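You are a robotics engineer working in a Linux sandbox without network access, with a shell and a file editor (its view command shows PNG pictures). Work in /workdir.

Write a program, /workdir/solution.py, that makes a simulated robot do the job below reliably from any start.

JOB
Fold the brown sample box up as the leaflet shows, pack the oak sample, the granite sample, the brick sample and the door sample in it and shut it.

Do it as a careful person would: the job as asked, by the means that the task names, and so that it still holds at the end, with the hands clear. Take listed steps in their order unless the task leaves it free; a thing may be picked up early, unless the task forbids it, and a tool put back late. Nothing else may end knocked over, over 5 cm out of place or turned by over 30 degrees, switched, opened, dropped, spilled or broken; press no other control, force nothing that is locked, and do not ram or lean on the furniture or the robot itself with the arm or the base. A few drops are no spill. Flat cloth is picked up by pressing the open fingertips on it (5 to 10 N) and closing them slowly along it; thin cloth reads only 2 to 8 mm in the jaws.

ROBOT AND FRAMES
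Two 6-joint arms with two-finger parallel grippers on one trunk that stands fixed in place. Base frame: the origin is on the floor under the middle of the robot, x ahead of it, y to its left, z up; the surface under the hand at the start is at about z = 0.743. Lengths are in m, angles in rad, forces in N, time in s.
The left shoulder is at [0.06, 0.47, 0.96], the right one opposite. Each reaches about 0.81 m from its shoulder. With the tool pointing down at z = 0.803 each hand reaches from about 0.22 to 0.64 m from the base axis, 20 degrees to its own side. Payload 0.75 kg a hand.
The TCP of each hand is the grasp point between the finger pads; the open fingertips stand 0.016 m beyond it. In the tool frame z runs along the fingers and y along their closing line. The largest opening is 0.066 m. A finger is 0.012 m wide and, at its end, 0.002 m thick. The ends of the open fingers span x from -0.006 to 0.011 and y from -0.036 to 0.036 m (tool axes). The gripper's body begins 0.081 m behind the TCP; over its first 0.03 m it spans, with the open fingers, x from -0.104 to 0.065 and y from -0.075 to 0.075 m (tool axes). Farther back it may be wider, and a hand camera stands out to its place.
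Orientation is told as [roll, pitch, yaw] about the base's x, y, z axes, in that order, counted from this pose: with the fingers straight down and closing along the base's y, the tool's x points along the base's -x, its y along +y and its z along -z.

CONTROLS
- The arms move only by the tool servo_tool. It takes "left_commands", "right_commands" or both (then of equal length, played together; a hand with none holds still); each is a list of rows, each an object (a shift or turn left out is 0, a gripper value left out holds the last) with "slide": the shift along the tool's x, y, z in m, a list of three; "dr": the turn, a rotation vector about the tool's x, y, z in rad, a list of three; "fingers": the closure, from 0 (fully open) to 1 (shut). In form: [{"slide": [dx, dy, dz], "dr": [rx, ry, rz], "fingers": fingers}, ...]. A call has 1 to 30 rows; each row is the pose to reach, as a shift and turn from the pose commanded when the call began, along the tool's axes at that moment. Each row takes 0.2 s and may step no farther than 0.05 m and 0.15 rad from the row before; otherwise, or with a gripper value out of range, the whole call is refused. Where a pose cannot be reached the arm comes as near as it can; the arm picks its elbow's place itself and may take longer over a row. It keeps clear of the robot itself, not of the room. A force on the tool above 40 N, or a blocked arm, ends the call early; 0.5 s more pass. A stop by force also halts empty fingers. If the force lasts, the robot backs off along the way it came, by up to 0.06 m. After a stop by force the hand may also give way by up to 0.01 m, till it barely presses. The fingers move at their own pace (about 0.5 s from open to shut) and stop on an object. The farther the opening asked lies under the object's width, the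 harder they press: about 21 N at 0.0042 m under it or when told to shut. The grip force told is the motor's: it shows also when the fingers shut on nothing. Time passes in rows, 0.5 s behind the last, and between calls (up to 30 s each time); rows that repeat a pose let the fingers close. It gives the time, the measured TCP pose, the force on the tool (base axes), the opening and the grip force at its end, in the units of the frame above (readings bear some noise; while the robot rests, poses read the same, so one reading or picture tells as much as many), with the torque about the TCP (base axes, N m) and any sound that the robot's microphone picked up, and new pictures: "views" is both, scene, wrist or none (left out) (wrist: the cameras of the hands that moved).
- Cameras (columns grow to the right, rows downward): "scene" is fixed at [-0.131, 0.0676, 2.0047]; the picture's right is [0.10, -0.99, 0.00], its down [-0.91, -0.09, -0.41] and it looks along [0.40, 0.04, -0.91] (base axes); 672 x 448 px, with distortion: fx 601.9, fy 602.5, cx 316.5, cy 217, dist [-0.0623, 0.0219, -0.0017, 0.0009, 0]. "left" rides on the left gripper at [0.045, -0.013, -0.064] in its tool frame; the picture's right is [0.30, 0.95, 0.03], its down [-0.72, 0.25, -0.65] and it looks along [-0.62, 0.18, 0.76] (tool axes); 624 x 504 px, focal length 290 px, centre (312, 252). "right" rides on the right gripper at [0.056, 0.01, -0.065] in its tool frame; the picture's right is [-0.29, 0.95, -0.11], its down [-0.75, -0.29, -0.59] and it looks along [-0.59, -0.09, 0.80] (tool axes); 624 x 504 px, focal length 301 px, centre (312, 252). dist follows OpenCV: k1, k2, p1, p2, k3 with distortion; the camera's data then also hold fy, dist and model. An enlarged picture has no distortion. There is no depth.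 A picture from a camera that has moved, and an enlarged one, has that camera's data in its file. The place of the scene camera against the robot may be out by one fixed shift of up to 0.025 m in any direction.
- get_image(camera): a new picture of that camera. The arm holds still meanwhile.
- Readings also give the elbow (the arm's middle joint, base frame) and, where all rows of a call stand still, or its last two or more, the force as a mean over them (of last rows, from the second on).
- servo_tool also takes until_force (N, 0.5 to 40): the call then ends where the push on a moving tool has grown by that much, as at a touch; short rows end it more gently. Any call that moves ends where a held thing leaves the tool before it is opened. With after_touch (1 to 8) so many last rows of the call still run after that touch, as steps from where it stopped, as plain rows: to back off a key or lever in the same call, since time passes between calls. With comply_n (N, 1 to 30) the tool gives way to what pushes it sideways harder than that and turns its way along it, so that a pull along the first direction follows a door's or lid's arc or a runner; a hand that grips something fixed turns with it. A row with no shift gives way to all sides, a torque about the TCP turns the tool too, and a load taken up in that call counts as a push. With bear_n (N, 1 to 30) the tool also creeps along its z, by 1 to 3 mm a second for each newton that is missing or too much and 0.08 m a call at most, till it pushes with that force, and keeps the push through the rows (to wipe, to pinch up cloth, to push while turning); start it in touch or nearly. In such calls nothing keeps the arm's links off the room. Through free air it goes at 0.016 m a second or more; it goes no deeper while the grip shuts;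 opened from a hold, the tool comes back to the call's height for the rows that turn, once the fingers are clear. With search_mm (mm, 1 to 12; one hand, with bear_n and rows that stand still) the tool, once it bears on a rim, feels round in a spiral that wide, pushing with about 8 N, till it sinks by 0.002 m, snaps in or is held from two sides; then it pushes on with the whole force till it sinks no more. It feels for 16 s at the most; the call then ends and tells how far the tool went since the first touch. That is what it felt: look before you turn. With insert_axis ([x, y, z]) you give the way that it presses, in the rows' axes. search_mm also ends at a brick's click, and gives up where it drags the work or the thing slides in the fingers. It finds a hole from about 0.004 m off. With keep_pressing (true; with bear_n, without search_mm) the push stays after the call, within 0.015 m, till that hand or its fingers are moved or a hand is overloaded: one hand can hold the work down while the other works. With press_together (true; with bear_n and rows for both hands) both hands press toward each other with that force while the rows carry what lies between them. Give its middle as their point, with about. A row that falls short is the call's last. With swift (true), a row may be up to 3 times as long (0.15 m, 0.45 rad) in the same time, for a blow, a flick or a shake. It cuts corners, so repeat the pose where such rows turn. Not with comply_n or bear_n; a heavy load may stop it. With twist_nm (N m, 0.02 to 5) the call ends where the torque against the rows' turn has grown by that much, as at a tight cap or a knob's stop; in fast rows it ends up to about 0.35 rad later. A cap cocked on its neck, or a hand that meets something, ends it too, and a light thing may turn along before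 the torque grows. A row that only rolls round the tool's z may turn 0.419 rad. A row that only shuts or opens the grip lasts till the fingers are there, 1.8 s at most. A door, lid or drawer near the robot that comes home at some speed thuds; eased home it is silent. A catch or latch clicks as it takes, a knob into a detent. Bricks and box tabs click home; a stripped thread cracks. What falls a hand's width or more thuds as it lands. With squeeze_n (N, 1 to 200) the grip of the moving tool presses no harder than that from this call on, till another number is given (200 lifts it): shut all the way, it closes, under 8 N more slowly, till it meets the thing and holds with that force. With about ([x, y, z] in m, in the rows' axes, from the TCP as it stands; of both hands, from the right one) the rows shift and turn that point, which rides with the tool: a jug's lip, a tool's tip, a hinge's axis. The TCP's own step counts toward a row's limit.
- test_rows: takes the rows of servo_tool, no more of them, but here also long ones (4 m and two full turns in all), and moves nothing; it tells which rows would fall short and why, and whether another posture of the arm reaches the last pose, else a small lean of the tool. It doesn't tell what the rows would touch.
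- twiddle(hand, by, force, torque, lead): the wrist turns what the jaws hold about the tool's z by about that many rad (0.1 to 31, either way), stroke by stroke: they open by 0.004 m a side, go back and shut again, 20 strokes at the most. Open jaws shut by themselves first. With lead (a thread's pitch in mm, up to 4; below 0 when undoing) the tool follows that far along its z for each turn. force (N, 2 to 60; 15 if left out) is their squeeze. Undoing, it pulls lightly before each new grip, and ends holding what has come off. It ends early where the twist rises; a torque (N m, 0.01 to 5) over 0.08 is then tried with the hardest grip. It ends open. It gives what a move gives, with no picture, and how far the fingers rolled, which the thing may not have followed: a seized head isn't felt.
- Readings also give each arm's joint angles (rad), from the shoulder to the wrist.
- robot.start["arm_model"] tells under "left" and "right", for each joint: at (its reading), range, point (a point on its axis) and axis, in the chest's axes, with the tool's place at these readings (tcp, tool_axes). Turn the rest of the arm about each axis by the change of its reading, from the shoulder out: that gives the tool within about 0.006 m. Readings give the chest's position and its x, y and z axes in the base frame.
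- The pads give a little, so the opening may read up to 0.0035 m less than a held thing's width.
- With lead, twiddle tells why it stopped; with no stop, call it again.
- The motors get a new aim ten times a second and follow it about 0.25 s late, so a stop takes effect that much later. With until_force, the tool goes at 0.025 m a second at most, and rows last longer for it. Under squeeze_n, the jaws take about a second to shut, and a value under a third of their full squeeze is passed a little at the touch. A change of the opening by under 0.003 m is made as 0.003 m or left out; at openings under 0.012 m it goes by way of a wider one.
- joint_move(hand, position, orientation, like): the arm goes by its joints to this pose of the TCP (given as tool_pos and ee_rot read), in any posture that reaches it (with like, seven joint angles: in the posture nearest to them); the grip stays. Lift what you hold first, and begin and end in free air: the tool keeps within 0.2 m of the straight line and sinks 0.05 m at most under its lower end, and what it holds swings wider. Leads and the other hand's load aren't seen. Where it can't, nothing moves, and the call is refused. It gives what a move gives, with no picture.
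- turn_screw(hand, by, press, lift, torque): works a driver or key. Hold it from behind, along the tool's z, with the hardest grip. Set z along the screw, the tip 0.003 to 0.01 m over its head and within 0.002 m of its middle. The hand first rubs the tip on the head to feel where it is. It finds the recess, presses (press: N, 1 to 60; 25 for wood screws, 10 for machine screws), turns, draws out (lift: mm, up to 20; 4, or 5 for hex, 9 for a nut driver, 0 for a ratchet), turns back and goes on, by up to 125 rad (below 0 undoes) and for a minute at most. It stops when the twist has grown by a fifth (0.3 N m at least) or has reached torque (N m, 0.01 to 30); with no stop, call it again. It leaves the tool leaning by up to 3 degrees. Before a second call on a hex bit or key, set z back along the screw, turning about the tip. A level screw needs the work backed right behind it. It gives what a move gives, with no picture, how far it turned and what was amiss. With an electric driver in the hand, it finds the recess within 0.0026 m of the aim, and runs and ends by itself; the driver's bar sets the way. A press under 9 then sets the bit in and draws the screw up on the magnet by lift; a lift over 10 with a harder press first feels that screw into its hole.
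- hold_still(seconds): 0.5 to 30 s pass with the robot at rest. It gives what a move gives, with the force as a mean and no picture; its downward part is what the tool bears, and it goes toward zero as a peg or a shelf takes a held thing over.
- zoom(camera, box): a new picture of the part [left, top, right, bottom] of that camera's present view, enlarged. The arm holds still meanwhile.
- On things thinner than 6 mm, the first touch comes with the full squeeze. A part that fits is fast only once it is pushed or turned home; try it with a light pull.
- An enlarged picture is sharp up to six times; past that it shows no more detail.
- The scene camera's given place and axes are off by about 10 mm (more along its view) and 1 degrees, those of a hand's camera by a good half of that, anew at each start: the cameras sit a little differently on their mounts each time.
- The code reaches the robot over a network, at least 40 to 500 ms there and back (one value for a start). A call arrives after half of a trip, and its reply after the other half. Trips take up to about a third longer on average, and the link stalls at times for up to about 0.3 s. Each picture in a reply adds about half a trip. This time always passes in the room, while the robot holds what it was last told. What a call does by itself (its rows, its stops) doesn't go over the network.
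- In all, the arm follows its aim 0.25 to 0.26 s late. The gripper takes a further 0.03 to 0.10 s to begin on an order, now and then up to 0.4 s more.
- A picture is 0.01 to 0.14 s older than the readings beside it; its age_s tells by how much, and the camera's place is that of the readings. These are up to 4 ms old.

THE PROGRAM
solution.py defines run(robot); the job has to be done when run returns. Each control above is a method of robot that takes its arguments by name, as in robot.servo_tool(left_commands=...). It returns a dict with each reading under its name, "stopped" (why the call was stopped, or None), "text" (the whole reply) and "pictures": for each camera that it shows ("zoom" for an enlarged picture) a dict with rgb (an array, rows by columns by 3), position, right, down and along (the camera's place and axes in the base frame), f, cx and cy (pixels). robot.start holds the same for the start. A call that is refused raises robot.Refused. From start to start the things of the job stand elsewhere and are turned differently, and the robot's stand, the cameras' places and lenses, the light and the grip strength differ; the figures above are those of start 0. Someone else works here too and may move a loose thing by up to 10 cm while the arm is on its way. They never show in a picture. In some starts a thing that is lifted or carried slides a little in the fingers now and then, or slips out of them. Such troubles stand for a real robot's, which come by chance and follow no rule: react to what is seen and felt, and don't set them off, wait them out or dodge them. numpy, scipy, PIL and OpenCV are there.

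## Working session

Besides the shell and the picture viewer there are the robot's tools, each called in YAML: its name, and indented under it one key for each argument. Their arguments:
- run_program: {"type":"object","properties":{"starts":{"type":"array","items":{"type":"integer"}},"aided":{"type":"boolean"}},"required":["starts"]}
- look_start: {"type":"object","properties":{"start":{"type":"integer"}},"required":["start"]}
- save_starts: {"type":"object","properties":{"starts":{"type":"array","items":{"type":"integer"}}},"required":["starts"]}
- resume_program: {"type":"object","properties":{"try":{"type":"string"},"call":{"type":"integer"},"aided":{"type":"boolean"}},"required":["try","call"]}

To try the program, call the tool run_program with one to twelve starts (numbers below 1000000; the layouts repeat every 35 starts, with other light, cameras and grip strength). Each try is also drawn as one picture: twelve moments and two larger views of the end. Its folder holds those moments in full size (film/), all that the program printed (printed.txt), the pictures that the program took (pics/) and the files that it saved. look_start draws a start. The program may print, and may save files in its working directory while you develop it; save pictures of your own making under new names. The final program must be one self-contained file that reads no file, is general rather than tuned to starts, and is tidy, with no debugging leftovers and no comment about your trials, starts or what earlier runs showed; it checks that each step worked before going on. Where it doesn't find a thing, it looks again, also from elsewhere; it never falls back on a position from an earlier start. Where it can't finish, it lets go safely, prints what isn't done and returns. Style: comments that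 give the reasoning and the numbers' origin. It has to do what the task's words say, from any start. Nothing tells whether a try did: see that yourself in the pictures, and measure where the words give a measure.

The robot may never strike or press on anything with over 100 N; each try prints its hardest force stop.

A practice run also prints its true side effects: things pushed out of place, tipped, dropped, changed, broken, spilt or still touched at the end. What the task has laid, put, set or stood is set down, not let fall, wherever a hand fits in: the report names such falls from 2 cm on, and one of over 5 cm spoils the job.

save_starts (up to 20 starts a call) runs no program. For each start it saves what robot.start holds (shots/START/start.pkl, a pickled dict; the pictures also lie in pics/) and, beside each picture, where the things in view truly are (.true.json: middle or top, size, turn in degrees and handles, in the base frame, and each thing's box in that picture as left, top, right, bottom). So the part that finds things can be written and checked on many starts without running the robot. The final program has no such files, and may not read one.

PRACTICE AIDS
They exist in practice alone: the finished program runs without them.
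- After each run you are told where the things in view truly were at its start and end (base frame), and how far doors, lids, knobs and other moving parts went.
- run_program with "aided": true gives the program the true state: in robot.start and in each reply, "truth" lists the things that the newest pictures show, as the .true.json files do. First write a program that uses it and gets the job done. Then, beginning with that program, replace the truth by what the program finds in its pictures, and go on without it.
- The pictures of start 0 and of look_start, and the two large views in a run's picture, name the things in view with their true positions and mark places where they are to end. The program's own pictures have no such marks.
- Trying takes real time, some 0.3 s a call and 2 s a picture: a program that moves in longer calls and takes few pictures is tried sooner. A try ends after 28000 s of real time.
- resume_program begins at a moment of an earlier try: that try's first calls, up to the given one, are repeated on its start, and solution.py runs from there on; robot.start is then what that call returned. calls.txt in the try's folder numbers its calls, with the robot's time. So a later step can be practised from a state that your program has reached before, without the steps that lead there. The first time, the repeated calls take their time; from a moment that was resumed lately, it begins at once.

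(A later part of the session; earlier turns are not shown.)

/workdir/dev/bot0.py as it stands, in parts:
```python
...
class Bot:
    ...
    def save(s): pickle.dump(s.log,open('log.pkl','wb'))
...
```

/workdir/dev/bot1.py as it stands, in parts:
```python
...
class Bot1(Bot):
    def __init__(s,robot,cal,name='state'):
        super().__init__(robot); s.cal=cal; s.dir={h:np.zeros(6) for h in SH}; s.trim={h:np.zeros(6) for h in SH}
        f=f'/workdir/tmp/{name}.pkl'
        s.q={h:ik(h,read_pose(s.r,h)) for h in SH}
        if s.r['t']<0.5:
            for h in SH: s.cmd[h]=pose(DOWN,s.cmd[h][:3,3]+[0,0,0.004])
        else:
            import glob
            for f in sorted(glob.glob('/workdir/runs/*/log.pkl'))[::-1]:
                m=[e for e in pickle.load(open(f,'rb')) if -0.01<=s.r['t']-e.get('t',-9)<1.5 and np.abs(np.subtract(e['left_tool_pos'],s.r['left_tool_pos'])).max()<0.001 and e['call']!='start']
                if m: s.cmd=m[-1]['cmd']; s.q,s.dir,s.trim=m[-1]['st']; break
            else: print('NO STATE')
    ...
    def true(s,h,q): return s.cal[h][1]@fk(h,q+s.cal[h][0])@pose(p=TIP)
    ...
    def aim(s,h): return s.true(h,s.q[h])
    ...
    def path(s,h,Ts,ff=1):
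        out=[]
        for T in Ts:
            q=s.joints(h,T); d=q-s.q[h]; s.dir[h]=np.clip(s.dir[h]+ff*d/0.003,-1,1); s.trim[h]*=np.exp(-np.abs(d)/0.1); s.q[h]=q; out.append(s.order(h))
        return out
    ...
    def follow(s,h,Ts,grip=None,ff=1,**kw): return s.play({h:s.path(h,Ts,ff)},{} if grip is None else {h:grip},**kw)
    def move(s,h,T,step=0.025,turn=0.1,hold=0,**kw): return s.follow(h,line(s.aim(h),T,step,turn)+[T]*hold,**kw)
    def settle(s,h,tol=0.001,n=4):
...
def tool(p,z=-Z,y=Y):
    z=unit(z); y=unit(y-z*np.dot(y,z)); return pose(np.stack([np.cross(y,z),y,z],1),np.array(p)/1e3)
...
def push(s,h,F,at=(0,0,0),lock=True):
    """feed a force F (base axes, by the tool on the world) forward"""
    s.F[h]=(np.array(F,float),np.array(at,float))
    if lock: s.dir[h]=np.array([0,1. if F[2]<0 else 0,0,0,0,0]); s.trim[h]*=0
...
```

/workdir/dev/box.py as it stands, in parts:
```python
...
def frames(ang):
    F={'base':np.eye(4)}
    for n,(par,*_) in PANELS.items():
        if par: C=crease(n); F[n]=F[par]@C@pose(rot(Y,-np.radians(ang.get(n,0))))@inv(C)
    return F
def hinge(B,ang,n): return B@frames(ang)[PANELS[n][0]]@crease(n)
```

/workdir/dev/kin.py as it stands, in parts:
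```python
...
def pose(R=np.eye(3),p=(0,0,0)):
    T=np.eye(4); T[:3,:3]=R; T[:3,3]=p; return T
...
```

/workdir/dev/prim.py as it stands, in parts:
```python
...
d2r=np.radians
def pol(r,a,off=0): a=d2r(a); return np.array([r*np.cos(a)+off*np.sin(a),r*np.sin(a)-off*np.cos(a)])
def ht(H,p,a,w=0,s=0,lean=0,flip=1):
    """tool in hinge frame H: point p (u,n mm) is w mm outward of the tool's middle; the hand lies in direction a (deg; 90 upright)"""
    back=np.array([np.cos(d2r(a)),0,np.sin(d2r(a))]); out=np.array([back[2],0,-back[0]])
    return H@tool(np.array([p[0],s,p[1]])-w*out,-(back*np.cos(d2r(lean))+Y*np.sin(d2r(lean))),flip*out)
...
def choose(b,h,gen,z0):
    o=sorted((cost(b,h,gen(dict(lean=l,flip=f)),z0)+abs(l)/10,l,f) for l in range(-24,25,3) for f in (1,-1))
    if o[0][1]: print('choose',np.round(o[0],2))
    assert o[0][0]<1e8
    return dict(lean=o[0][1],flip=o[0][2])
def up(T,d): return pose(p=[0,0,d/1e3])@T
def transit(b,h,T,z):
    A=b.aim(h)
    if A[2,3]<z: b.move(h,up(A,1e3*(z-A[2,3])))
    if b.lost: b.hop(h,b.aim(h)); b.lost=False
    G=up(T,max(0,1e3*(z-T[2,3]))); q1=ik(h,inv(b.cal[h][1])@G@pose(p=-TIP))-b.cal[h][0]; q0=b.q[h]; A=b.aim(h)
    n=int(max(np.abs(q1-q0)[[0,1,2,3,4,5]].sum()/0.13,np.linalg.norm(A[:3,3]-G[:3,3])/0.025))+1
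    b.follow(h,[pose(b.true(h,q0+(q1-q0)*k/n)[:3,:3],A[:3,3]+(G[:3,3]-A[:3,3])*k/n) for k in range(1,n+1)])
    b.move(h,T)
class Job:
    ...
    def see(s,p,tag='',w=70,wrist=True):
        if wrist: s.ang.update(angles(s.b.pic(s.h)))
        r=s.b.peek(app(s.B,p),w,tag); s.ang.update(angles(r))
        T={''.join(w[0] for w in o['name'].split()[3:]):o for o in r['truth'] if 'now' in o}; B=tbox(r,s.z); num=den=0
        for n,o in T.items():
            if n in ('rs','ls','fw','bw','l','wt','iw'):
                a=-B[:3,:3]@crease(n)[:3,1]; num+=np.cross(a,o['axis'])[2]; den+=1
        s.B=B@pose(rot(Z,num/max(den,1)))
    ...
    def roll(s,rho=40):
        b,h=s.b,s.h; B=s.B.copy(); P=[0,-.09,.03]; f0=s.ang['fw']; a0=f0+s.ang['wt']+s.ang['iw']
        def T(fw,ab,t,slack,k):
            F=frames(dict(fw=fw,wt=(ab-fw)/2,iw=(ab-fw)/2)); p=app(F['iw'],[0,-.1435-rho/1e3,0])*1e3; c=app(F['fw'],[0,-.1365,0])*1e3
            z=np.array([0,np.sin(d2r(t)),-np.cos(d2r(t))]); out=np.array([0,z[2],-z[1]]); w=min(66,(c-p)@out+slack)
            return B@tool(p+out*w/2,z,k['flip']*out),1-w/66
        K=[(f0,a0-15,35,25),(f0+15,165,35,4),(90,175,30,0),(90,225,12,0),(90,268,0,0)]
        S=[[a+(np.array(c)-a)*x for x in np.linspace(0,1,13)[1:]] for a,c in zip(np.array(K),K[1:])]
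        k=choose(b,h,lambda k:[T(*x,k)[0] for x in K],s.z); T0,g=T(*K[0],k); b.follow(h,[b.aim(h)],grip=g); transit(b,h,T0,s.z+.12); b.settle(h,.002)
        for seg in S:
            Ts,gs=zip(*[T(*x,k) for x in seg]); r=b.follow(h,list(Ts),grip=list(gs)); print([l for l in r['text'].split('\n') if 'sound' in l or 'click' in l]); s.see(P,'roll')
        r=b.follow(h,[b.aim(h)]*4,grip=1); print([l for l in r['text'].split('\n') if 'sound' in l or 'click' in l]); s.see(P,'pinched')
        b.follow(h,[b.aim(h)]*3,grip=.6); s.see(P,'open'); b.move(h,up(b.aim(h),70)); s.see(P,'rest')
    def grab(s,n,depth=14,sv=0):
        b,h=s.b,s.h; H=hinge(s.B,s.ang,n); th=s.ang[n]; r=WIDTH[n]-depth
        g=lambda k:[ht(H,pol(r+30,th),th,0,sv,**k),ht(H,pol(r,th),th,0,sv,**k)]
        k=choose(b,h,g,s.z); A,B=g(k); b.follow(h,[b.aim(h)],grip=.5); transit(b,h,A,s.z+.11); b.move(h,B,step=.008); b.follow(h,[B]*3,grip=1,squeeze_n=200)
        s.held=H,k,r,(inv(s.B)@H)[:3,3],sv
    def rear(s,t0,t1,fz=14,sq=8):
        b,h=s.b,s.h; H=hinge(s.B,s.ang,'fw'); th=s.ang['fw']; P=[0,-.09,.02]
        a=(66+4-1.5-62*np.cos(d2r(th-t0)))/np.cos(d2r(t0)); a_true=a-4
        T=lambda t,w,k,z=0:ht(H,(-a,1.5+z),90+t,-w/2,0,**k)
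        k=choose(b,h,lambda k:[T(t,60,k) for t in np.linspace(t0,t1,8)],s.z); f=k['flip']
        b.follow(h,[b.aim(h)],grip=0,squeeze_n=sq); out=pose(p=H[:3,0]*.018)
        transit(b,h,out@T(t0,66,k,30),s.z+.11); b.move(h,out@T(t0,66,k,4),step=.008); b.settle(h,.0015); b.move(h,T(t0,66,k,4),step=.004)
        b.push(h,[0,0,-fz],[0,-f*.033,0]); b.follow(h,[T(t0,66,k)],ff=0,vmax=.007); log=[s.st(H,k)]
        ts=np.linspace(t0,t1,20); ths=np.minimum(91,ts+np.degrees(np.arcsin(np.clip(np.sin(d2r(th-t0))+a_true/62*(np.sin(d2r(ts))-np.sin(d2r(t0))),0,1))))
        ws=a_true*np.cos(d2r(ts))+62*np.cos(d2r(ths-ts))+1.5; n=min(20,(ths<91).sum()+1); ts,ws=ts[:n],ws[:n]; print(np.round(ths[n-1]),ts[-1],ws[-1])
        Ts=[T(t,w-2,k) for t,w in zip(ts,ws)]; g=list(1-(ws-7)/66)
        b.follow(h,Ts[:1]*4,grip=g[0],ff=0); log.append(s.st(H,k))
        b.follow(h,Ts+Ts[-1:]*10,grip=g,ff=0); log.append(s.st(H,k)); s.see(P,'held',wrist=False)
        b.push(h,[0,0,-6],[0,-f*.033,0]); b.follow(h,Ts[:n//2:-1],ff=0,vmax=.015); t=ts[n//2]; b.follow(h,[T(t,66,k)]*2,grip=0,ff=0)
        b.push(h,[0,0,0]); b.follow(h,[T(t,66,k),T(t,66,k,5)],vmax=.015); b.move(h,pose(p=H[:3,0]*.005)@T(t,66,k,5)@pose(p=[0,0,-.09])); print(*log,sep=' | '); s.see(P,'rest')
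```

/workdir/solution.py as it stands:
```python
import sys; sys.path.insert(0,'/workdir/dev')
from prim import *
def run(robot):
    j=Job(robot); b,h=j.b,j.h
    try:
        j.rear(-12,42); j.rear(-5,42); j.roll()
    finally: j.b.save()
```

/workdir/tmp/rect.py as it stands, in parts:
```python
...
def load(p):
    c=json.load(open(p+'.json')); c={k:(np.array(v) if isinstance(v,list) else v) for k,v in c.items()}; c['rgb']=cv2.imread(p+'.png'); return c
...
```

```bash
cd /workdir && sed -i "s/max()<0.001 and/max()<0.005 and/" dev/bot1.py && cat >> dev/prim.py <<'E'
    def roll2(s,sq=6):
        b,h=s.b,s.h; B=s.B.copy(); P=[0,-.09,.03]; f0=s.ang['fw']; wt=s.ang['wt']; a0=f0+wt+s.ang['iw']
        def T(fw,ab,k,d=10,t=None):
            F=frames(dict(fw=fw,wt=wt,iw=ab-fw-wt)); p=app(F['iw'],[0,-.169,.0015])*1e3; t=ab-180 if t is None else t
            z=np.array([0,-np.sin(d2r(t)),-np.cos(d2r(t))]); out=np.array([0,z[2],-z[1]])
            return B@tool(p+z*d,z,k['flip']*out)
        K=[(f0,a0),(f0+5,f0+5+112),(70,182),(92,200),(92,230)]
        k=choose(b,h,lambda k:[T(*x,k) for x in K],s.z); b.follow(h,[b.aim(h)],grip=0,squeeze_n=sq); transit(b,h,T(*K[0],k,-15),s.z+.13); b.settle(h,.0015); b.move(h,T(*K[0],k),step=.005); b.follow(h,[b.aim(h)]*6,grip=1); s.see(P,'gripped')
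        for a,c in zip(np.array(K),K[1:]):
            b.follow(h,[T(*(a+(c-a)*x),k) for x in np.linspace(0,1,10)[1:]]); s.see(P,'roll',wrist=False)
E
sed -i 's/j.rear(-12,42); j.rear(-5,42); j.roll()/j.rear(0,42); j.roll2()/' solution.py; grep -n " 500\.[0-9]" runs/027_start11/calls.txt
```

```text
298:298 500.1 s servo_tool
299:299 500.2 s get_image
300:300 500.4 s zoom
```

resume_program:
  try: "027_start11"
  call: 300
  aided: true

```text
start 11: the program ran to its end; ended at 561 s after 42 calls; force stops 0; side effects: sample box inner is still touched; picture: runs/028_start11/film.png
truly, at the start (base frame, m): brown sample box middle [0.407, 0.134, 0.733], turned 0.0 degrees; oak sample middle [0.626, -0.083, 0.742], turned 39.0 degrees; brown sample box inside top [0.407, 0.135, 0.734], turned 0.0 degrees; granite sample middle [0.425, -0.229, 0.742], turned -29.0 degrees; brick sample middle [0.386, -0.139, 0.741], turned -52.0 degrees; door sample middle [0.524, -0.229, 0.74], turned -112.0 degrees; brown sample box back wall middle [0.406, 0.243, 0.733], turned to -0.0 degrees (shut 90.0, open 0.0); brown sample box left side middle [0.282, 0.133, 0.733], turned to 0.0 degrees (shut 90.0, open 0.0); brown sample box left back ear middle [0.282, 0.241, 0.733], turned to 0.0 degrees (shut 90.0, open 0.0); brown sample box front wall middle [0.407, 0.024, 0.733], turned to -0.0 degrees (shut 90.0, open 0.0); brown sample box right side middle [0.531, 0.134, 0.733], turned to 0.0 degrees (shut 90.0, open 0.0); brown sample box right back ear middle [0.53, 0.241, 0.733], turned to 0.0 degrees (shut 90.0, open 0.0); brown sample box wall top middle [0.407, -0.007, 0.733], turned to -0.0 degrees (shut 90.0, open 0.0); brown sample box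 left front ear middle [0.283, 0.026, 0.733], turned to -0.0 degrees (shut 90.0, open 0.0); brown sample box lid middle [0.406, 0.347, 0.733], turned to 0.0 degrees (shut 90.0, open 0.0); brown sample box right front ear middle [0.531, 0.026, 0.733], turned to -0.0 degrees (shut 90.0, open 0.0)
truly, at the end (base frame, m): brown sample box middle [0.402, 0.462, 0.734], turned -1.0 degrees; oak sample middle [0.626, -0.083, 0.742], turned 39.0 degrees; brown sample box inside top [0.402, 0.463, 0.735], turned -1.0 degrees; granite sample middle [0.425, -0.229, 0.742], turned -29.0 degrees; brick sample middle [0.386, -0.139, 0.741], turned -52.0 degrees; door sample middle [0.524, -0.229, 0.74], turned -112.0 degrees; brown sample box inner wall middle [0.401, 0.341, 0.766], turned to 118.2 degrees (shut 90.0, open 0.0); brown sample box front wall middle [0.401, 0.353, 0.739], turned to 14.6 degrees (shut 90.0, open 0.0); brown sample box wall top middle [0.4, 0.323, 0.747], turned to 7.2 degrees (shut 90.0, open 0.0); brown sample box right front ear middle [0.473, 0.38, 0.765], turned to 85.7 degrees (shut 90.0, open 0.0); brown sample box left front ear middle [0.329, 0.382, 0.764], turned to 86.4 degrees (shut 90.0, open 0.0); brown sample box right side middle [0.503, 0.46, 0.761], turned to 80.3 degrees (shut 90.0, open 0.0); brown sample box left side middle [0.301, 0.462, 0.761], turned to 81.3 degrees (shut 90.0, open 0.0); brown sample box back wall middle [0.403, 0.571, 0.735], turned to -1.1 degrees (shut 90.0, open 0.0); brown sample box right back ear middle [0.504, 0.568, 0.762], turned to -1.2 degrees (shut 90.0, open 0.0); brown sample box left back ear middle [0.298, 0.569, 0.762], turned to -8.2 degrees (shut 90.0, open 0.0)
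truly, parts that move: brown sample box back wall turns from 90 (shut) to 0 (open) degrees: -0 at the start, -1.1 to 2.9 on the way, -1.1 at the end; brown sample box left side turns from 90 (shut) to 0 (open) degrees: 0 at the start, 0 to 81.3 on the way, 81.3 at the end; brown sample box left back ear turns from 90 (shut) to 0 (open) degrees: 0 at the start, -8.2 to 0 on the way, -8.2 at the end; brown sample box front wall turns from 90 (shut) to 0 (open) degrees: -0 at the start, -0 to 67.3 on the way, 14.6 at the end; brown sample box right side turns from 90 (shut) to 0 (open) degrees: 0 at the start, 0 to 82.7 on the way, 80.3 at the end; brown sample box right back ear turns from 90 (shut) to 0 (open) degrees: 0 at the start, -1.2 to 0 on the way, -1.2 at the end; brown sample box wall top turns from 90 (shut) to 0 (open) degrees: -0 at the start, -0 to 7.3 on the way, 7.2 at the end; brown sample box left front ear turns from 90 (shut) to 0 (open) degrees: -0 at the start, -0 to 127.6 on the way, 86.4 at the end
2 500.4 start [0.397, 0.399, 0.733] -1.0 0 {'iw': 88.2, 'wt': 6.1, 'fw': 36.0, 'rfe': 85.8, 'lfe': 86.4, 'rs': 79.7, 'ls': 72.8, 'lbe': -8.2} ([0.0, -0.6, -2.8], 0.0661, 0.1)
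settle 3 [ 4.4 -0.4  9.5]
90.0 42.0 53.6838078545639
16 523.8 held [0.399, 0.415, 0.733] 0.0 0 {'fw': 67.0, 'wt': 6.0, 'iw': 88.2, 'rfe': 85.7, 'lfe': 86.4, 'rs': 79.7, 'ls': 72.8, 'lbe': -8.2} ([-1.9, -1.8, 13.6], 0.0496, 7.1)
in -18.9,1.9 out 47.2,4.9 op 66.1 | in -16.2,2.0 out 43.8,4.8 op 60.0 | in -15.6,4.7 out 21.9,40.1 op 49.6
22 530.2 rest [0.398, 0.416, 0.733] -1.0 0 {'iw': 88.2, 'wt': 6.0, 'fw': 36.4, 'rfe': 85.7, 'lfe': 86.4, 'rs': 79.7, 'ls': 72.8, 'lbe': -8.2} ([1.8, 0.0, -1.8], 0.0661, 0.0)
33 548.7 gripped [0.398, 0.417, 0.733] -1.0 0 {'iw': 89.6, 'wt': 4.7, 'fw': 36.4, 'rfe': 85.7, 'lfe': 86.4, 'rs': 79.7, 'ls': 72.8, 'lbe': -8.2} ([-1.2, 0.5, 1.0], 0.0542, 8.1)
35 551.5 roll [0.402, 0.412, 0.737] 0.0 2 {'iw': 104.9, 'wt': 6.4, 'fw': 41.3, 'rfe': 85.7, 'lfe': 86.4, 'rs': 79.7, 'ls': 72.8, 'lbe': -8.2} ([4.2, -3.8, -2.6], 0.0536, 7.3)
37 554.1 roll [0.402, 0.414, 0.737] 0.0 3 {'iw': 104.1, 'wt': 6.6, 'fw': 67.0, 'rfe': 112.6, 'lfe': 127.6, 'rs': 82.7, 'ls': 80.3, 'bw': 2.9, 'lbe': -8.2} ([3.9, -1.4, -1.3], 0.0539, 7.6)
(left the tool)
40 558.3 roll [0.401, 0.463, 0.733] -2.0 0 {'iw': 109.5, 'wt': 7.1, 'fw': 25.5, 'rfe': 86.2, 'lfe': 86.9, 'rs': 80.3, 'ls': 81.3, 'lbe': -8.2} ([0.3, -0.3, 2.7], 0.0116, 2.4)
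42 560.9 roll [0.402, 0.462, 0.734] -1.0 1 {'iw': 118.2, 'fw': 14.6, 'wt': 7.2, 'rfe': 85.7, 'lfe': 86.4, 'rs': 80.3, 'ls': 81.3, 'lbe': -8.2} ([-3.8, -0.2, 3.6], 0.0026, 8.8)
```

```bash
cd /workdir && python3 -c "
import json
for o in json.load(open('shots/11/pics/000_scene.true.json'))[:6] if isinstance(json.load(open('shots/11/pics/000_scene.true.json')),list) else json.load(open('shots/11/pics/000_scene.true.json')).items(): print(str(o)[:1500])
"; cat >> dev/prim.py <<'E'
    def sample(s,n):
        return next(o for o in s.b.pic('scene')['truth'] if o['name']==n+' sample')
    def shift(s,h,n,p,yaw,dz=0):
        b=s.b; o=s.sample(n); c=np.array([*o['centre'][:2],s.z+.005]); ya=o['yaw']
        def T(c,ya):
            az=np.degrees(np.arctan2(c[1]-SH[h][1],c[0]-SH[h][0])); ya=(ya-az+90)%180-90+az
            return tool(np.array(c)*1e3,-Z,rot(Z,d2r(ya))@Y)
        A,B=T(c,ya),T([*p,s.z+.005+dz],yaw); b.follow(h,[b.aim(h)],grip=0); transit(b,h,up(A,40),s.z+.12); b.move(h,A,step=.008); b.settle(h,.002); b.follow(h,[A]*4,grip=1,squeeze_n=200); print(b.r[h+'_opening'])
        transit(b,h,up(B,20),s.z+.12); b.move(h,B,step=.005); b.follow(h,[B]*3,grip=0); b.move(h,up(B,100))
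    def wall2(s,rel=70):
        b,h=s.b,s.h; H,k,r,P,sv=s.held; B=s.B.copy(); P=[0,-.09,.03]
        T=lambda fw,rel:ht(hinge(B,dict(fw=fw,wt=4),'iw'),pol(r,rel),rel,0,sv,**k); a0=s.ang['iw']
        for j in range(3): b.follow(h,[T(94*x,a0+(rel-a0)*x) for x in np.linspace(j/3,(j+1)/3,8)]); s.see(P,'raised',wrist=False)
        b.follow(h,[T(94,rel)]*20); s.see(P,'raised',wrist=False)
        b.follow(h,[T(94-40*x,rel) for x in np.linspace(0,1,10)]); b.follow(h,[b.aim(h)]*2,grip=.4); b.move(h,b.aim(h)@pose(p=[0,0,-.03])); s.see(P,'rest')
E
python3 - <<'E'
s=open('/workdir/dev/prim.py').read()
s=s.replace("""F=frames(dict(fw=fw,wt=(ab-fw)/2,iw=(ab-fw)/2)); p=app(F['iw'],[0,-.1435-rho/1e3,0])*1e3; c=app(F['fw'],[0,-.1365,0])*1e3""",
"""wt=np.interp(ab-fw,[0,150,180],[0,10,70]); F=frames(dict(fw=fw,wt=wt,iw=ab-fw-wt)); p=app(F['iw'],[0,-.1435-rho/1e3,0])*1e3; c=app(F['wt'],[0,-.1435,0] if wt<15 else [0,-.1365,0])*1e3""")
s=s.replace("K=[(f0,a0-15,35,25),(f0+15,165,35,4),(90,175,30,0),(90,225,12,0),(90,268,0,0)]","K=[(f0,a0-10,50,18),(f0+15,a0+10,48,4),(90,170,35,1),(90,225,12,1),(90,268,0,0)]")
s=s.replace("""        b.follow(h,[b.aim(h)]*3,grip=.6); s.see(P,'open')""","""        b.push(h,[0,0,-20],lock=False); r=b.follow(h,[up(b.aim(h),-4)]*3,vmax=.007); print(r['text'][-200:]); s.see(P,'pressed'); b.push(h,[0,0,0],lock=False); b.follow(h,[up(b.aim(h),4)],vmax=.01)
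        b.follow(h,[b.aim(h)]*3,grip=.6); s.see(P,'open')""").replace("r=b.follow(h,[b.aim(h)]*4,grip=1); print","r=b.follow(h,[b.aim(h)]*4,grip=1,squeeze_n=8); print")
open('/workdir/dev/prim.py','w').write(s)
E
cat > solution.py <<'E'
import sys; sys.path.insert(0,'/workdir/dev')
from prim import *
def run(robot):
    j=Job(robot); b,h=j.b,j.h
    try:
        transit(b,h,tool([380,300,900]),.9)
        j.shift('right','granite',(.33,0),0); b.move('right',tool([330,-300,950]))
        j.shift('left','granite',app(j.B,[0,.18,0])[:2],0,.003); j.see([0,0,0],'weight',130)
        j.grab('iw'); j.wall2(); j.roll()
    finally: j.b.save()
E
```

```text
('time_s', 0.0)
('things', [{'name': 'brown sample box', 'centre': [0.407, 0.134, 0.733], 'size': [0.193, 0.163, 0.003], 'yaw': 0.0, 'tilt': 0, 'foot_top_z': [0.731, 0.734], 'box': [332, 220, 424, 283]}, {'name': 'oak sample', 'centre': [0.626, -0.083, 0.742], 'size': [0.072, 0.046, 0.022], 'yaw': 39.0, 'tilt': 0, 'foot_top_z': [0.731, 0.753], 'box': [288, 167, 320, 191]}, {'name': 'brown sample box inside', 'top': [0.407, 0.135, 0.734], 'size': [0.166, 0.126], 'yaw': 0.0}, {'name': 'granite sample', 'centre': [0.425, -0.229, 0.742], 'size': [0.062, 0.043, 0.021], 'yaw': -29.0, 'tilt': 0, 'foot_top_z': [0.731, 0.752], 'box': [370, 145, 390, 163]}, {'name': 'brick sample', 'centre': [0.386, -0.139, 0.741], 'size': [0.064, 0.041, 0.02], 'yaw': -52.0, 'tilt': 0, 'foot_top_z': [0.731, 0.751], 'box': [382, 166, 408, 185]}, {'name': 'door sample', 'centre': [0.524, -0.229, 0.74], 'size': [0.068, 0.047, 0.018], 'yaw': -112.0, 'tilt': 0, 'foot_top_z': [0.731, 0.749], 'box': [336, 142, 362, 163]}, {'name': 'brown sample box back wall', 'centre': [0.406, 0.243, 0.733], 'moves': 'turns', 'axis': [1.0, 0.0, 0.0], 'pivot': [0.406, 0.215,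 0.733], 'now': -0.0, 'shut_open': [90.0, 0.0], 'box': [328, 273, 423, 305]}, {'name': 'brown sample box left side', 'centre': [0.282, 0.133, 0.733], 'moves': 'turns', 'axis': [0.0, 1.0, 0.0], 'pivot': [0.31, 0.133, 0.733], 'now': 0.0, 'shut_open': [90.0, 0.0], 'box': [423, 229, 450, 284]}, {'name': 'brown sample box left back ear', 'centre': [0.282, 0.241, 0.733], 'handl
```

resume_program:
  try: "024_start11"
  call: 202
  aided: true

```text
start 11: the program ran to its end; ended at 489 s after 86 calls; force stops 0; side effects: none; picture: runs/029_start11/film.png
truly, at the start (base frame, m): brown sample box middle [0.407, 0.134, 0.733], turned 0.0 degrees; oak sample middle [0.626, -0.083, 0.742], turned 39.0 degrees; brown sample box inside top [0.407, 0.135, 0.734], turned 0.0 degrees; granite sample middle [0.425, -0.229, 0.742], turned -29.0 degrees; brick sample middle [0.386, -0.139, 0.741], turned -52.0 degrees; door sample middle [0.524, -0.229, 0.74], turned -112.0 degrees; brown sample box back wall middle [0.406, 0.243, 0.733], turned to -0.0 degrees (shut 90.0, open 0.0); brown sample box left side middle [0.282, 0.133, 0.733], turned to 0.0 degrees (shut 90.0, open 0.0); brown sample box left back ear middle [0.282, 0.241, 0.733], turned to 0.0 degrees (shut 90.0, open 0.0); brown sample box front wall middle [0.407, 0.024, 0.733], turned to -0.0 degrees (shut 90.0, open 0.0); brown sample box right side middle [0.531, 0.134, 0.733], turned to 0.0 degrees (shut 90.0, open 0.0); brown sample box right back ear middle [0.53, 0.241, 0.733], turned to 0.0 degrees (shut 90.0, open 0.0); brown sample box wall top middle [0.407, -0.007, 0.733], turned to -0.0 degrees (shut 90.0, open 0.0); brown sample box left front ear middle [0.283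, 0.026, 0.733], turned to -0.0 degrees (shut 90.0, open 0.0); brown sample box lid middle [0.406, 0.347, 0.733], turned to 0.0 degrees (shut 90.0, open 0.0); brown sample box right front ear middle [0.531, 0.026, 0.733], turned to -0.0 degrees (shut 90.0, open 0.0)
truly, at the end (base frame, m): brown sample box middle [0.393, 0.433, 0.733], turned 0.0 degrees; oak sample middle [0.626, -0.083, 0.742], turned 39.0 degrees; brown sample box inside top [0.393, 0.434, 0.734], turned 0.0 degrees; brick sample middle [0.386, -0.139, 0.741], turned -52.0 degrees; door sample middle [0.524, -0.229, 0.74], turned -112.0 degrees; brown sample box inner wall middle [0.392, 0.288, 0.767], turned to 78.9 degrees (shut 90.0, open 0.0); brown sample box wall top middle [0.392, 0.293, 0.74], turned to -0.1 degrees (shut 90.0, open 0.0); brown sample box front wall middle [0.392, 0.324, 0.736], turned to 7.2 degrees (shut 90.0, open 0.0); brown sample box right front ear middle [0.467, 0.352, 0.766], turned to 85.8 degrees (shut 90.0, open 0.0); brown sample box left front ear middle [0.316, 0.353, 0.768], turned to 86.4 degrees (shut 90.0, open 0.0); brown sample box right side middle [0.496, 0.432, 0.76], turned to 77.0 degrees (shut 90.0, open 0.0); brown sample box left side middle [0.288, 0.434, 0.759], turned to 72.8 degrees (shut 90.0, open 0.0); brown sample box back wall middle [0.394, 0.542, 0.733], turned to -0.1 degrees (shut 90.0, open 0.0); brown sample box right back ear middle [0.497, 0.539, 0.759], turned to -0.9 degrees (shut 90.0, open 0.0); brown sample box left back ear middle [0.285, 0.541, 0.758], turned to -8.2 degrees (shut 90.0, open 0.0); brown sample box lid middle [0.395, 0.646, 0.733], turned to 0.1 degrees (shut 90.0, open 0.0)
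truly, parts that move: brown sample box back wall turns from 90 (shut) to 0 (open) degrees: -0 at the start, -0.3 to 3.9 on the way, -0.1 at the end; brown sample box left side turns from 90 (shut) to 0 (open) degrees: 0 at the start, 0 to 72.8 on the way, 72.8 at the end; brown sample box left back ear turns from 90 (shut) to 0 (open) degrees: 0 at the start, -8.2 to 0 on the way, -8.2 at the end; brown sample box front wall turns from 90 (shut) to 0 (open) degrees: -0 at the start, -0.4 to 26.1 on the way, 7.2 at the end; brown sample box right side turns from 90 (shut) to 0 (open) degrees: 0 at the start, 0 to 79.8 on the way, 77 at the end; brown sample box right back ear turns from 90 (shut) to 0 (open) degrees: 0 at the start, -1.2 to 0 on the way, -0.9 at the end; brown sample box wall top turns from 90 (shut) to 0 (open) degrees: -0 at the start, -1 to 12.1 on the way, -0.1 at the end; brown sample box left front ear turns from 90 (shut) to 0 (open) degrees: -0 at the start, -0 to 87.3 on the way, 86.4 at the end
': 79.8, 'ls': 72.8, 'rfe': 85.9} ([-0.5, -0.7, -2.5], 0.0661, 0.0)
43 432.4 raised [0.394, 0.351, 0.745] 0.0 6 {'iw': 97.7, 'wt': 2.9, 'fw': 3.6, 'rfe': 85.9, 'lfe': 86.6, 'rs': 79.8, 'ls': 72.8, 'bw': 3.6, 'lbe': -8.2} ([3.4, -2.4, -2.4], 0.0017, 33.1)
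45 434.9 raised [0.394, 0.373, 0.754] 0.0 10 {'iw': 116.9, 'fw': 6.3, 'wt': 5.3, 'rfe': 85.9, 'lfe': 86.6, 'rs': 79.8, 'ls': 72.8, 'bw': 3.7, 'lbe': -8.2} ([0.9, -0.9, 1.1], 0.0017, 33.2)
47 437.3 raised [0.395, 0.398, 0.747] 0.0 7 {'iw': 124.5, 'fw': 26.0, 'wt': 7.4, 'rfe': 85.9, 'lfe': 86.6, 'rs': 77.2, 'ls': 72.8, 'bw': 3.9, 'lbe': -8.2} ([-2.1, -1.1, 5.6], 0.002, 32.9)
49 442.1 raised [0.395, 0.398, 0.747] 0.0 7 {'iw': 124.3, 'fw': 26.1, 'wt': 7.4, 'rfe': 85.9, 'lfe': 86.6, 'rs': 77.0, 'ls': 72.8, 'bw': 3.9, 'lbe': -8.2} ([-1.5, -1.0, 5.1], 0.002, 33.2)
54 447.2 rest [0.395, 0.362, 0.733] 0.0 0 {'iw': 79.0, 'lfe': 86.5, 'rfe': 85.8, 'fw': 10.2, 'ls': 72.8, 'rs': 77.0, 'lbe': -8.2} ([3.5, -0.7, -2.2], 0.0397, 0.0)
[]
64 467.7 roll [0.395, 0.362, 0.733] 0.0 0 {'iw': 79.0, 'fw': 11.2, 'rfe': 85.8, 'lfe': 86.5, 'rs': 77.0, 'ls': 72.8, 'lbe': -8.2} ([4.6, -6.1, -3.6], 0.0377, 0.0)
[]
67 471.7 roll [0.395, 0.423, 0.733] 0.0 0 {'iw': 88.8, 'wt': 2.3, 'fw': 12.4, 'rfe': 85.8, 'lfe': 86.5, 'rs': 77.0, 'ls': 72.8, 'lbe': -8.2} ([3.7, -4.1, -1.8], 0.038, 0.5)
[]
70 475.1 roll [0.395, 0.428, 0.733] 0.0 0 {'iw': 82.4, 'fw': 8.9, 'rfe': 85.8, 'lfe': 86.5, 'rs': 77.0, 'ls': 72.8, 'lbe': -8.2} ([5.0, -2.6, -3.4], 0.0252, 0.2)
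[]
73 478.5 roll [0.395, 0.43, 0.733] 0.0 0 {'iw': 78.9, 'fw': 8.6, 'rfe': 85.8, 'lfe': 86.5, 'rs': 77.0, 'ls': 72.8, 'lbe': -8.2} ([3.1, -1.6, -2.1], 0.0101, 0.0)
[]
76 480.7 pinched [0.395, 0.427, 0.733] 0.0 0 {'iw': 79.9, 'fw': 8.4, 'rfe': 85.8, 'lfe': 86.4, 'rs': 77.0, 'ls': 72.8, 'lbe': -8.2} ([2.1, -0.6, -0.7], 0.0023, 8.1)
nts allow a turn about the tool's z of: [3.491, -2.443]
chest position: [0.0, -0.0002, 0.96]
chest axes: [[1.0, 0.0, 0.0], [0.0, 1.0, 0.0001], [0.0, -0.0001, 1.0]]
stops so far: 1, the hardest at 42 N
79 483.6 pressed [0.391, 0.432, 0.733] -1.0 0 {'iw': 89.4, 'lfe': 86.4, 'rfe': 85.8, 'ls': 72.8, 'rs': 77.0, 'lbe': -8.2} ([1.0, -2.3, 7.7], 0.0026, 6.3)
83 486.9 open [0.393, 0.433, 0.733] 0.0 0 {'iw': 78.9, 'fw': 7.2, 'rfe': 85.8, 'lfe': 86.4, 'ls': 72.8, 'rs': 77.0, 'lbe': -8.2} ([-1.0, 0.1, -3.3], 0.0267, 0.1)
86 488.5 rest [0.393, 0.433, 0.733] 0.0 0 {'iw': 78.9, 'fw': 7.2, 'rfe': 85.8, 'lfe': 86.4, 'rs': 77.0, 'ls': 72.8, 'lbe': -8.2} ([-0.5, 0.5, -3.4], 0.0267, 0.1)
```

```bash
cd /workdir && head -c 700 runs/029_start11/printed.txt; python3 - <<'E'
import pickle
L=pickle.load(open('/workdir/runs/029_start11/log.pkl','rb'))
for i,e in enumerate(L[:36]):
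    if e['call']=='servo': print(i,e['t'],e['left_tool_pos'],e['left_ft_force'],e['left_opening'],e['right_tool_pos'],e['right_ft_force'],e['right_opening'])
E
```

```text
2 359.1 start [0.393, 0.342, 0.733] 0.0 0 {'iw': 78.5, 'rfe': 85.9, 'lfe': 86.6, 'rs': 79.8, 'ls': 72.8, 'lbe': -8.2} ([3.9, -1.4, -2.3], 0.0397, 0.1)
0.042
0.042
35 418.2 weight [0.393, 0.342, 0.733] 0.0 0 {'llw': 86.7, 'lbe': -8.2, 'rs': 79.8, 'ls': 72.8, 'rfe': 85.9} ([-0.5, -0.7, -2.5], 0.0661, 0.0)
43 432.4 raised [0.394, 0.351, 0.745] 0.0 6 {'iw': 97.7, 'wt': 2.9, 'fw': 3.6, 'rfe': 85.9, 'lfe': 86.6, 'rs': 79.8, 'ls': 72.8, 'bw': 3.6, 'lbe': -8.2} ([3.4, -2.4, -2.4], 0.0017, 33.1)
45 434.9 raised [0.394, 0.373, 0.754] 0.0 10 {'iw': 116.9, 'fw': 6.3, 'wt': 5.3, 'rfe': 85.9, 'lfe': 86.6, 'rs': 79.8, 'ls': 72.8, 'bw': 3.7, 'lbe': -8.2} ([0.9, -0.9, 1.1], 0.0017, 33.2)
47 437.3 raised [0.33 360.8 [0.406, 0.2653, 0.9151] [-0.9, 0.2, -2.6] 0.0397 [0.3373, -0.3027, 0.9653] [1.2, 1.0, 0.8] 0.0661
4 365.5 [0.3797, 0.2976, 0.9176] [5.4, -2.2, -0.2] 0.0397 [0.3373, -0.3027, 0.9653] [1.4, 0.7, 0.7] 0.0661
5 366.3 [0.3798, 0.2978, 0.9175] [4.0, -0.5, -0.6] 0.0397 [0.3373, -0.3027, 0.9653] [1.4, 1.1, -0.1] 0.0661
7 367.3 [0.3798, 0.2978, 0.9175] [3.7, -0.7, 0.3] 0.0397 [0.3373, -0.3027, 0.9653] [0.5, 0.5, 0.7] 0.0661
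8 370.4 [0.3798, 0.2978, 0.9175] [3.5, -2.0, 0.2] 0.0397 [0.4287, -0.2291, 0.8643] [-4.0, -2.7, -0.1] 0.0661
9 371.6 [0.3798, 0.2978, 0.9175] [3.8, -1.4, -0.7] 0.0397 [0.4266, -0.2281, 0.7879] [0.7, 0.8, 0.8] 0.0661
10 373.5 [0.3798, 0.2978, 0.9175] [3.1, -2.0, -0.6] 0.0397 [0.4236, -0.2268, 0.747] [-0.6, -0.6, 1.1] 0.0661
11 374.5 [0.3798, 0.2978, 0.9175] [4.0, -1.1, -1.3] 0.0397 [0.4261, -0.2273, 0.7483] [4.2, 2.6, -2.8] 0.0661
12 375.5 [0.3798, 0.2978, 0.9175] [3.8, -1.3, -1.0] 0.0397 [0.4265, -0.2284, 0.7521] [3.6, 3.5, -2.9] 0.0661
13 377.2 [0.3798, 0.2978, 0.9175] [3.5, -1.3, -0.7] 0.0397 [0.4256, -0.2282, 0.7526] [3.1, 1.8, 0.6] 0.042
14 378.8 [0.3798, 0.2978, 0.9175] [2.9, -1.5, -0.6] 0.0397 [0.4289, -0.2283, 0.8618] [-0.1, -0.2, -5.0] 0.042
15 382.2 [0.3797, 0.2978, 0.9175] [4.8, -0.8, -0.3] 0.0397 [0.3349, -0.0, 0.8632] [-2.5, -6.5, -1.4] 0.042
16 383.7 [0.3797, 0.2978, 0.9175] [2.9, -1.4, -1.0] 0.0397 [0.3337, -0.0004, 0.7684] [1.0, 0.0, 1.0] 0.042
17 385.3 [0.3797, 0.2978, 0.9175] [2.5, -2.7, 0.3] 0.0397 [0.3335, -0.0002, 0.7517] [-2.3, -3.6, 8.2] 0.0423
18 386.8 [0.3797, 0.2977, 0.9175] [4.3, -1.4, -0.5] 0.0397 [0.3341, 0.0016, 0.7508] [0.6, 0.7, 1.3] 0.0661
19 388.2 [0.3797, 0.2977, 0.9175] [4.2, -1.5, 0.1] 0.0397 [0.3345, 0.0016, 0.8533] [0.1, 0.6, -2.7] 0.0661
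20 391.4 [0.3797, 0.2977, 0.9175] [3.8, -1.1, 0.4] 0.0397 [0.339, -0.3055, 0.963] [2.6, 1.8, -0.3] 0.0661
22 392.7 [0.3794, 0.2972, 0.9175] [2.3, -0.8, -1.8] 0.0658 [0.3388, -0.3056, 0.9629] [4.3, 2.4, 0.3] 0.0661
23 397.9 [0.3294, -0.0039, 0.8703] [-4.8, 6.0, -0.7] 0.0658 [0.3388, -0.3057, 0.9629] [2.6, 2.9, -1.3] 0.0661
24 399.1 [0.3291, -0.0039, 0.795] [1.4, -0.8, 2.0] 0.0658 [0.3388, -0.3057, 0.9629] [3.5, 2.8, 0.3] 0.0661
25 400.8 [0.329, -0.0052, 0.7556] [1.1, -1.8, 1.7] 0.0658 [0.3387, -0.3057, 0.9629] [4.7, 2.8, 0.2] 0.0661
26 402.4 [0.3289, -0.0054, 0.7554] [-1.1, 2.6, 3.6] 0.042 [0.3387, -0.3057, 0.9629] [3.7, 3.3, -0.7] 0.0661
27 404.0 [0.3266, -0.0051, 0.8685] [0.2, -1.2, -4.7] 0.042 [0.3387, -0.3057, 0.9629] [3.9, 2.6, -0.8] 0.0661
28 410.7 [0.3844, 0.4459, 0.8675] [-0.9, -0.2, -1.7] 0.042 [0.3387, -0.3057, 0.9629] [3.2, 3.3, -0.1] 0.0661
29 412.3 [0.3924, 0.5246, 0.8663] [-3.9, -0.6, -1.3] 0.042 [0.3387, -0.3057, 0.9629] [3.5, 2.6, -0.3] 0.0661
30 413.9 [0.3913, 0.5265, 0.7746] [0.8, 0.6, 0.6] 0.042 [0.3387, -0.3057, 0.9629] [2.9, 2.3, -0.2] 0.0661
31 415.3 [0.3903, 0.5269, 0.7547] [-3.5, -1.3, 13.7] 0.042 [0.3387, -0.3057, 0.9629] [3.9, 2.5, 0.0] 0.0661
32 416.8 [0.3916, 0.5273, 0.7521] [-1.2, -0.5, 0.7] 0.0661 [0.3387, -0.3057, 0.9629] [4.2, 2.4, -0.8] 0.0661
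33 418.2 [0.396, 0.5256, 0.8533] [-0.5, -0.7, -2.5] 0.0661 [0.3387, -0.3057, 0.9629] [2.9, 1.3, 0.5] 0.0661
```

View /workdir/runs/029_start11/film.png

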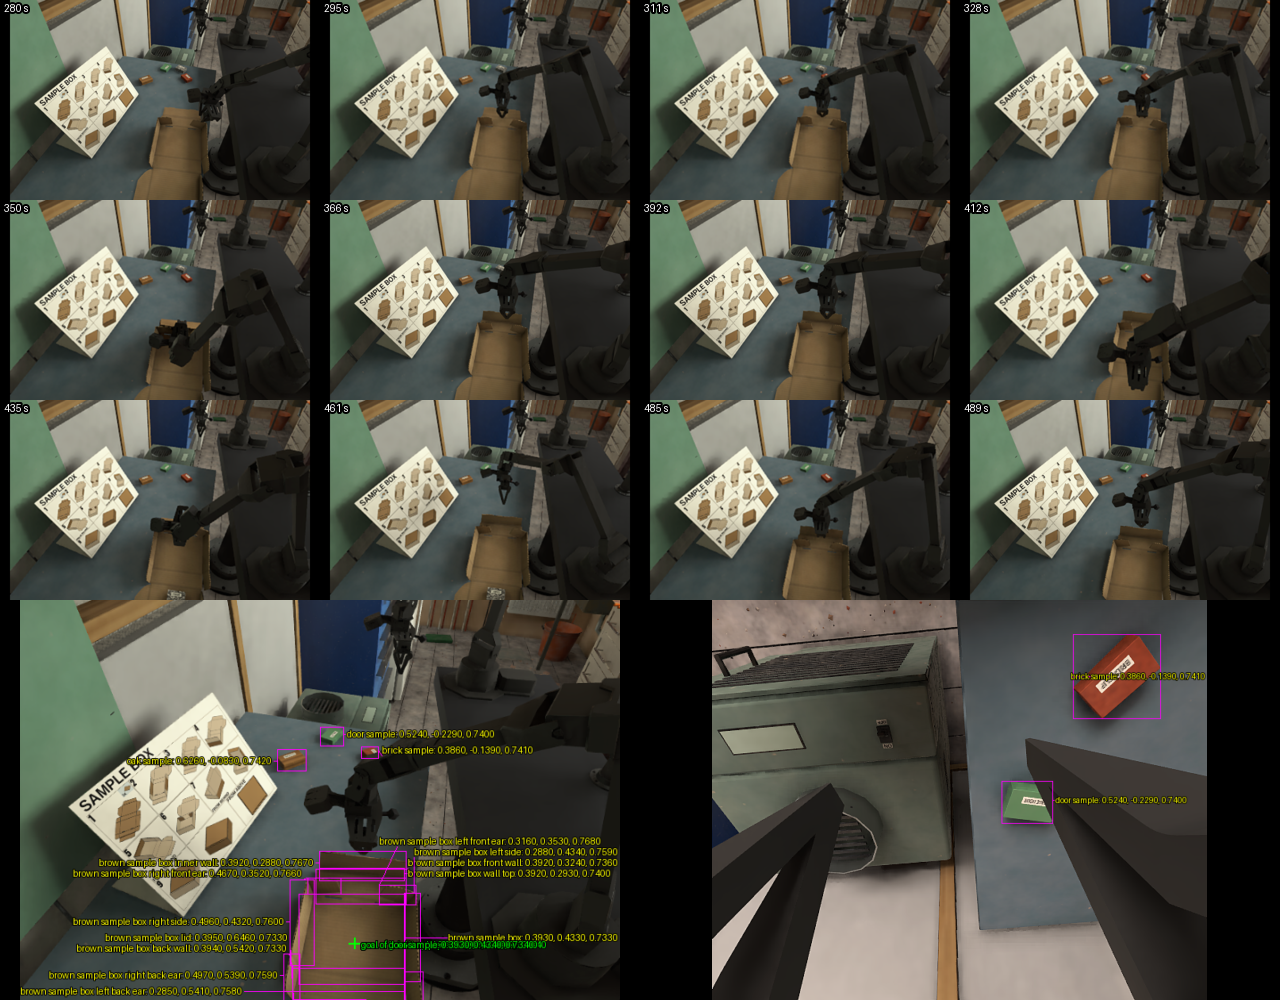

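```bash
cd /workdir && mv runs/027_start11/log.pkl runs/027_start11/log.old; mv runs/028_start11/log.pkl runs/028_start11/log.old; python3 - <<'E'
s=open('/workdir/dev/prim.py').read()
s=s.replace("K=[(f0,a0-10,50,18),(f0+15,a0+10,48,4),(90,170,35,1),(90,225,12,1),(90,268,0,0)]","K=[(f0,a0-10,15,25),(f0+10,172,15,10),(75,200,8,4),(88,230,0,1),(90,268,0,0)]")
s=s.replace("def rear(s,t0,t1,fz=14,sq=8)","def rear(s,t0,t1,fz=18,sq=14)").replace("print(r['text'][-200:]);","print([l for l in r['text'].split('\\n') if 'sound' in l or 'click' in l]);").replace("Ts+Ts[-1:]*10,grip=g,ff=0)","Ts+Ts[-1:]*20,grip=g,ff=0)")
open('/workdir/dev/prim.py','w').write(s)
E
cat > solution.py <<'E'
import sys; sys.path.insert(0,'/workdir/dev')
from prim import *
def run(robot):
    j=Job(robot); b,h=j.b,j.h
    try:
        j.rear(0,42)
        if j.ang['fw']<46: j.rear(0,42)
        j.roll()
    finally: j.b.save()
E
```

```text
(no output)
```

resume_program:
  try: "026_start11"
  call: 258
  aided: true

```text
start 11: the program ran to its end; ended at 528 s after 69 calls; force stops 6, the hardest at 59 N; side effects: none; picture: runs/030_start11/film.png
truly, at the start (base frame, m): brown sample box middle [0.407, 0.134, 0.733], turned 0.0 degrees; oak sample middle [0.626, -0.083, 0.742], turned 39.0 degrees; brown sample box inside top [0.407, 0.135, 0.734], turned 0.0 degrees; granite sample middle [0.425, -0.229, 0.742], turned -29.0 degrees; brick sample middle [0.386, -0.139, 0.741], turned -52.0 degrees; door sample middle [0.524, -0.229, 0.74], turned -112.0 degrees; brown sample box back wall middle [0.406, 0.243, 0.733], turned to -0.0 degrees (shut 90.0, open 0.0); brown sample box left side middle [0.282, 0.133, 0.733], turned to 0.0 degrees (shut 90.0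, open 0.0); brown sample box left back ear middle [0.282, 0.241, 0.733], turned to 0.0 degrees (shut 90.0, open 0.0); brown sample box front wall middle [0.407, 0.024, 0.733], turned to -0.0 degrees (shut 90.0, open 0.0); brown sample box right side middle [0.531, 0.134, 0.733], turned to 0.0 degrees (shut 90.0, open 0.0); brown sample box right back ear middle [0.53, 0.241, 0.733], turned to 0.0 degrees (shut 90.0, open 0.0); brown sample box wall top middle [0.407, -0.007, 0.733], turned to -0.0 degrees (shut 90.0, open 0.0); brown sample box left front ear middle [0.283, 0.026, 0.733], turned to -0.0 degrees (shut 90.0, open 0.0); brown sample box lid middle [0.406, 0.347, 0.733], turned to 0.0 degrees (shut 90.0, open 0.0); brown sample box right front ear middle [0.531, 0.026, 0.733], turned to -0.0 degrees (shut 90.0, open 0.0)
truly, at the end (base frame, m): brown sample box middle [0.403, 0.378, 0.733], turned -2.0 degrees; oak sample middle [0.626, -0.083, 0.742], turned 39.0 degrees; brown sample box inside top [0.403, 0.379, 0.734], turned -2.0 degrees; granite sample middle [0.425, -0.229, 0.742], turned -29.0 degrees; brick sample middle [0.386, -0.139, 0.741], turned -52.0 degrees; door sample middle [0.524, -0.229, 0.74], turned -112.0 degrees; brown sample box inner wall middle [0.4, 0.282, 0.796], turned to 89.2 degrees (shut 90.0, open 0.0); brown sample box wall top middle [0.399, 0.261, 0.779], turned to 6.2 degrees (shut 90.0, open 0.0); brown sample box front wall middle [0.4, 0.279, 0.755], turned to 52.5 degrees (shut 90.0, open 0.0); brown sample box left front ear middle [0.331, 0.3, 0.763], turned to 87.2 degrees (shut 90.0, open 0.0); brown sample box right front ear middle [0.472, 0.296, 0.765], turned to 86.5 degrees (shut 90.0, open 0.0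); brown sample box left side middle [0.304, 0.38, 0.76], turned to 85.1 degrees (shut 90.0, open 0.0); brown sample box right side middle [0.504, 0.375, 0.76], turned to 80.4 degrees (shut 90.0, open 0.0); brown sample box back wall middle [0.406, 0.487, 0.733], turned to 0.0 degrees (shut 90.0, open 0.0); brown sample box left back ear middle [0.303, 0.488, 0.76], turned to -8.2 degrees (shut 90.0, open 0.0); brown sample box right back ear middle [0.507, 0.482, 0.76], turned to -1.1 degrees (shut 90.0, open 0.0)
truly, parts that move: brown sample box back wall turns from 90 (shut) to 0 (open) degrees: -0 at the start, -0.1 to -0 on the way, 0 at the end; brown sample box left side turns from 90 (shut) to 0 (open) degrees: 0 at the start, 0 to 90.2 on the way, 85.1 at the end; brown sample box left back ear turns from 90 (shut) to 0 (open) degrees: 0 at the start, -8.2 to 0 on the way, -8.2 at the end; brown sample box front wall turns from 90 (shut) to 0 (open) degrees: -0 at the start, -0 to 94.3 on the way, 52.5 at the end; brown sample box right side turns from 90 (shut) to 0 (open) degrees: 0 at the start, 0 to 90.3 on the way, 80.4 at the end; brown sample box right back ear turns from 90 (shut) to 0 (open) degrees: 0 at the start, -1.2 to 0 on the way, -1.1 at the end; brown sample box wall top turns from 90 (shut) to 0 (open) degrees: -0 at the start, -0 to 7.9 on the way, 6.2 at the end; brown sample box left front ear turns from 90 (shut) to 0 (open) degrees: -0 at the start, -0 to 112.2 on the way, 87.2 at the end
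.1, -0.1, -3.0], 0.0661, 0.1)
[]
47 512.1 roll [0.395, 0.377, 0.733] 0.0 0 {'iw': 100.7, 'wt': 6.5, 'fw': 55.4, 'rfe': 86.4, 'lfe': 87.9, 'rs': 78.3, 'ls': 76.9, 'lbe': -8.2} ([-2.2, 1.3, 8.7], 0.0513, 0.5)
[]
50 516.0 roll [0.395, 0.377, 0.733] 0.0 0 {'iw': 101.6, 'wt': 6.5, 'fw': 62.9, 'rfe': 97.6, 'lfe': 100.6, 'rs': 79.5, 'ls': 78.7, 'lbe': -8.2} ([-8.1, 1.0, 27.4], 0.0418, 3.1)
STOP 518.0 stopped in row 5 (left hand): the force on the tool passed its limit at 45 N (the readings are from after the stop); the commanded pose is now the measured one []
[]
53 518.0 roll [0.396, 0.376, 0.733] 0.0 0 {'iw': 102.2, 'wt': 6.5, 'fw': 65.2, 'rfe': 101.6, 'lfe': 104.6, 'rs': 80.7, 'ls': 80.2, 'lbe': -8.2} ([-1.2, 0.6, 2.2], 0.0368, 0.4)
STOP 519.5 stopped in row 3 (left hand): the force on the tool passed its limit at 50 N (the readings are from after the stop); the commanded pose is now the measured one []
[]
56 519.5 roll [0.401, 0.374, 0.733] -1.0 0 {'iw': 103.1, 'wt': 6.6, 'fw': 65.4, 'lfe': 103.5, 'rfe': 101.9, 'ls': 81.6, 'rs': 81.8, 'lbe': -8.2} ([0.6, -0.1, 2.7], 0.0345, 0.0)
STOP 520.9 stopped in row 2 (left hand): the force on the tool passed its limit at 48 N (the readings are from after the stop); the commanded pose is now the measured one []
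[]
59 520.9 pinched [0.405, 0.371, 0.733] -1.0 0 {'iw': 104.3, 'wt': 6.6, 'fw': 61.3, 'lfe': 98.1, 'rfe': 96.5, 'ls': 81.9, 'rs': 82.2, 'lbe': -8.2} ([-2.3, 1.3, 4.2], 0.0287, 0.0)
STOP 523.1 stopped in row 6 (left hand): the force on the tool passed its limit at 59 N (the readings are from after the stop); the commanded pose is now the measured one []
[]
62 523.1 pressed [0.405, 0.371, 0.733] -1.0 0 {'iw': 111.8, 'wt': 7.9, 'fw': 54.5, 'lfe': 91.4, 'rfe': 90.2, 'ls': 89.7, 'rs': 89.9, 'lbe': -8.2} ([1.2, -1.2, 2.8], 0.0284, 0.1)
STOP 525.0 stopped in row 3 (left hand): the force on the tool passed its limit at 46 N (the readings are from after the stop); the commanded pose is now the measured one []
STOP 526.1 stopped in row 3 (left hand): the force on the tool passed its limit at 50 N (the readings are from after the stop); the commanded pose is now the measured one []
66 526.1 open [0.41, 0.369, 0.733] 0.0 0 {'iw': 112.4, 'wt': 7.8, 'fw': 52.8, 'lfe': 88.3, 'rfe': 87.6, 'ls': 90.2, 'rs': 90.3, 'lbe': -8.2} ([-0.6, -0.9, 2.1], 0.0255, 0.1)
69 527.7 rest [0.403, 0.378, 0.733] -2.0 0 {'iw': 89.2, 'wt': 6.2, 'fw': 52.5, 'lfe': 87.2, 'rfe': 86.5, 'ls': 85.1, 'rs': 80.4, 'lbe': -8.2} ([0.1, -0.4, -3.2], 0.0255, 0.0)
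```

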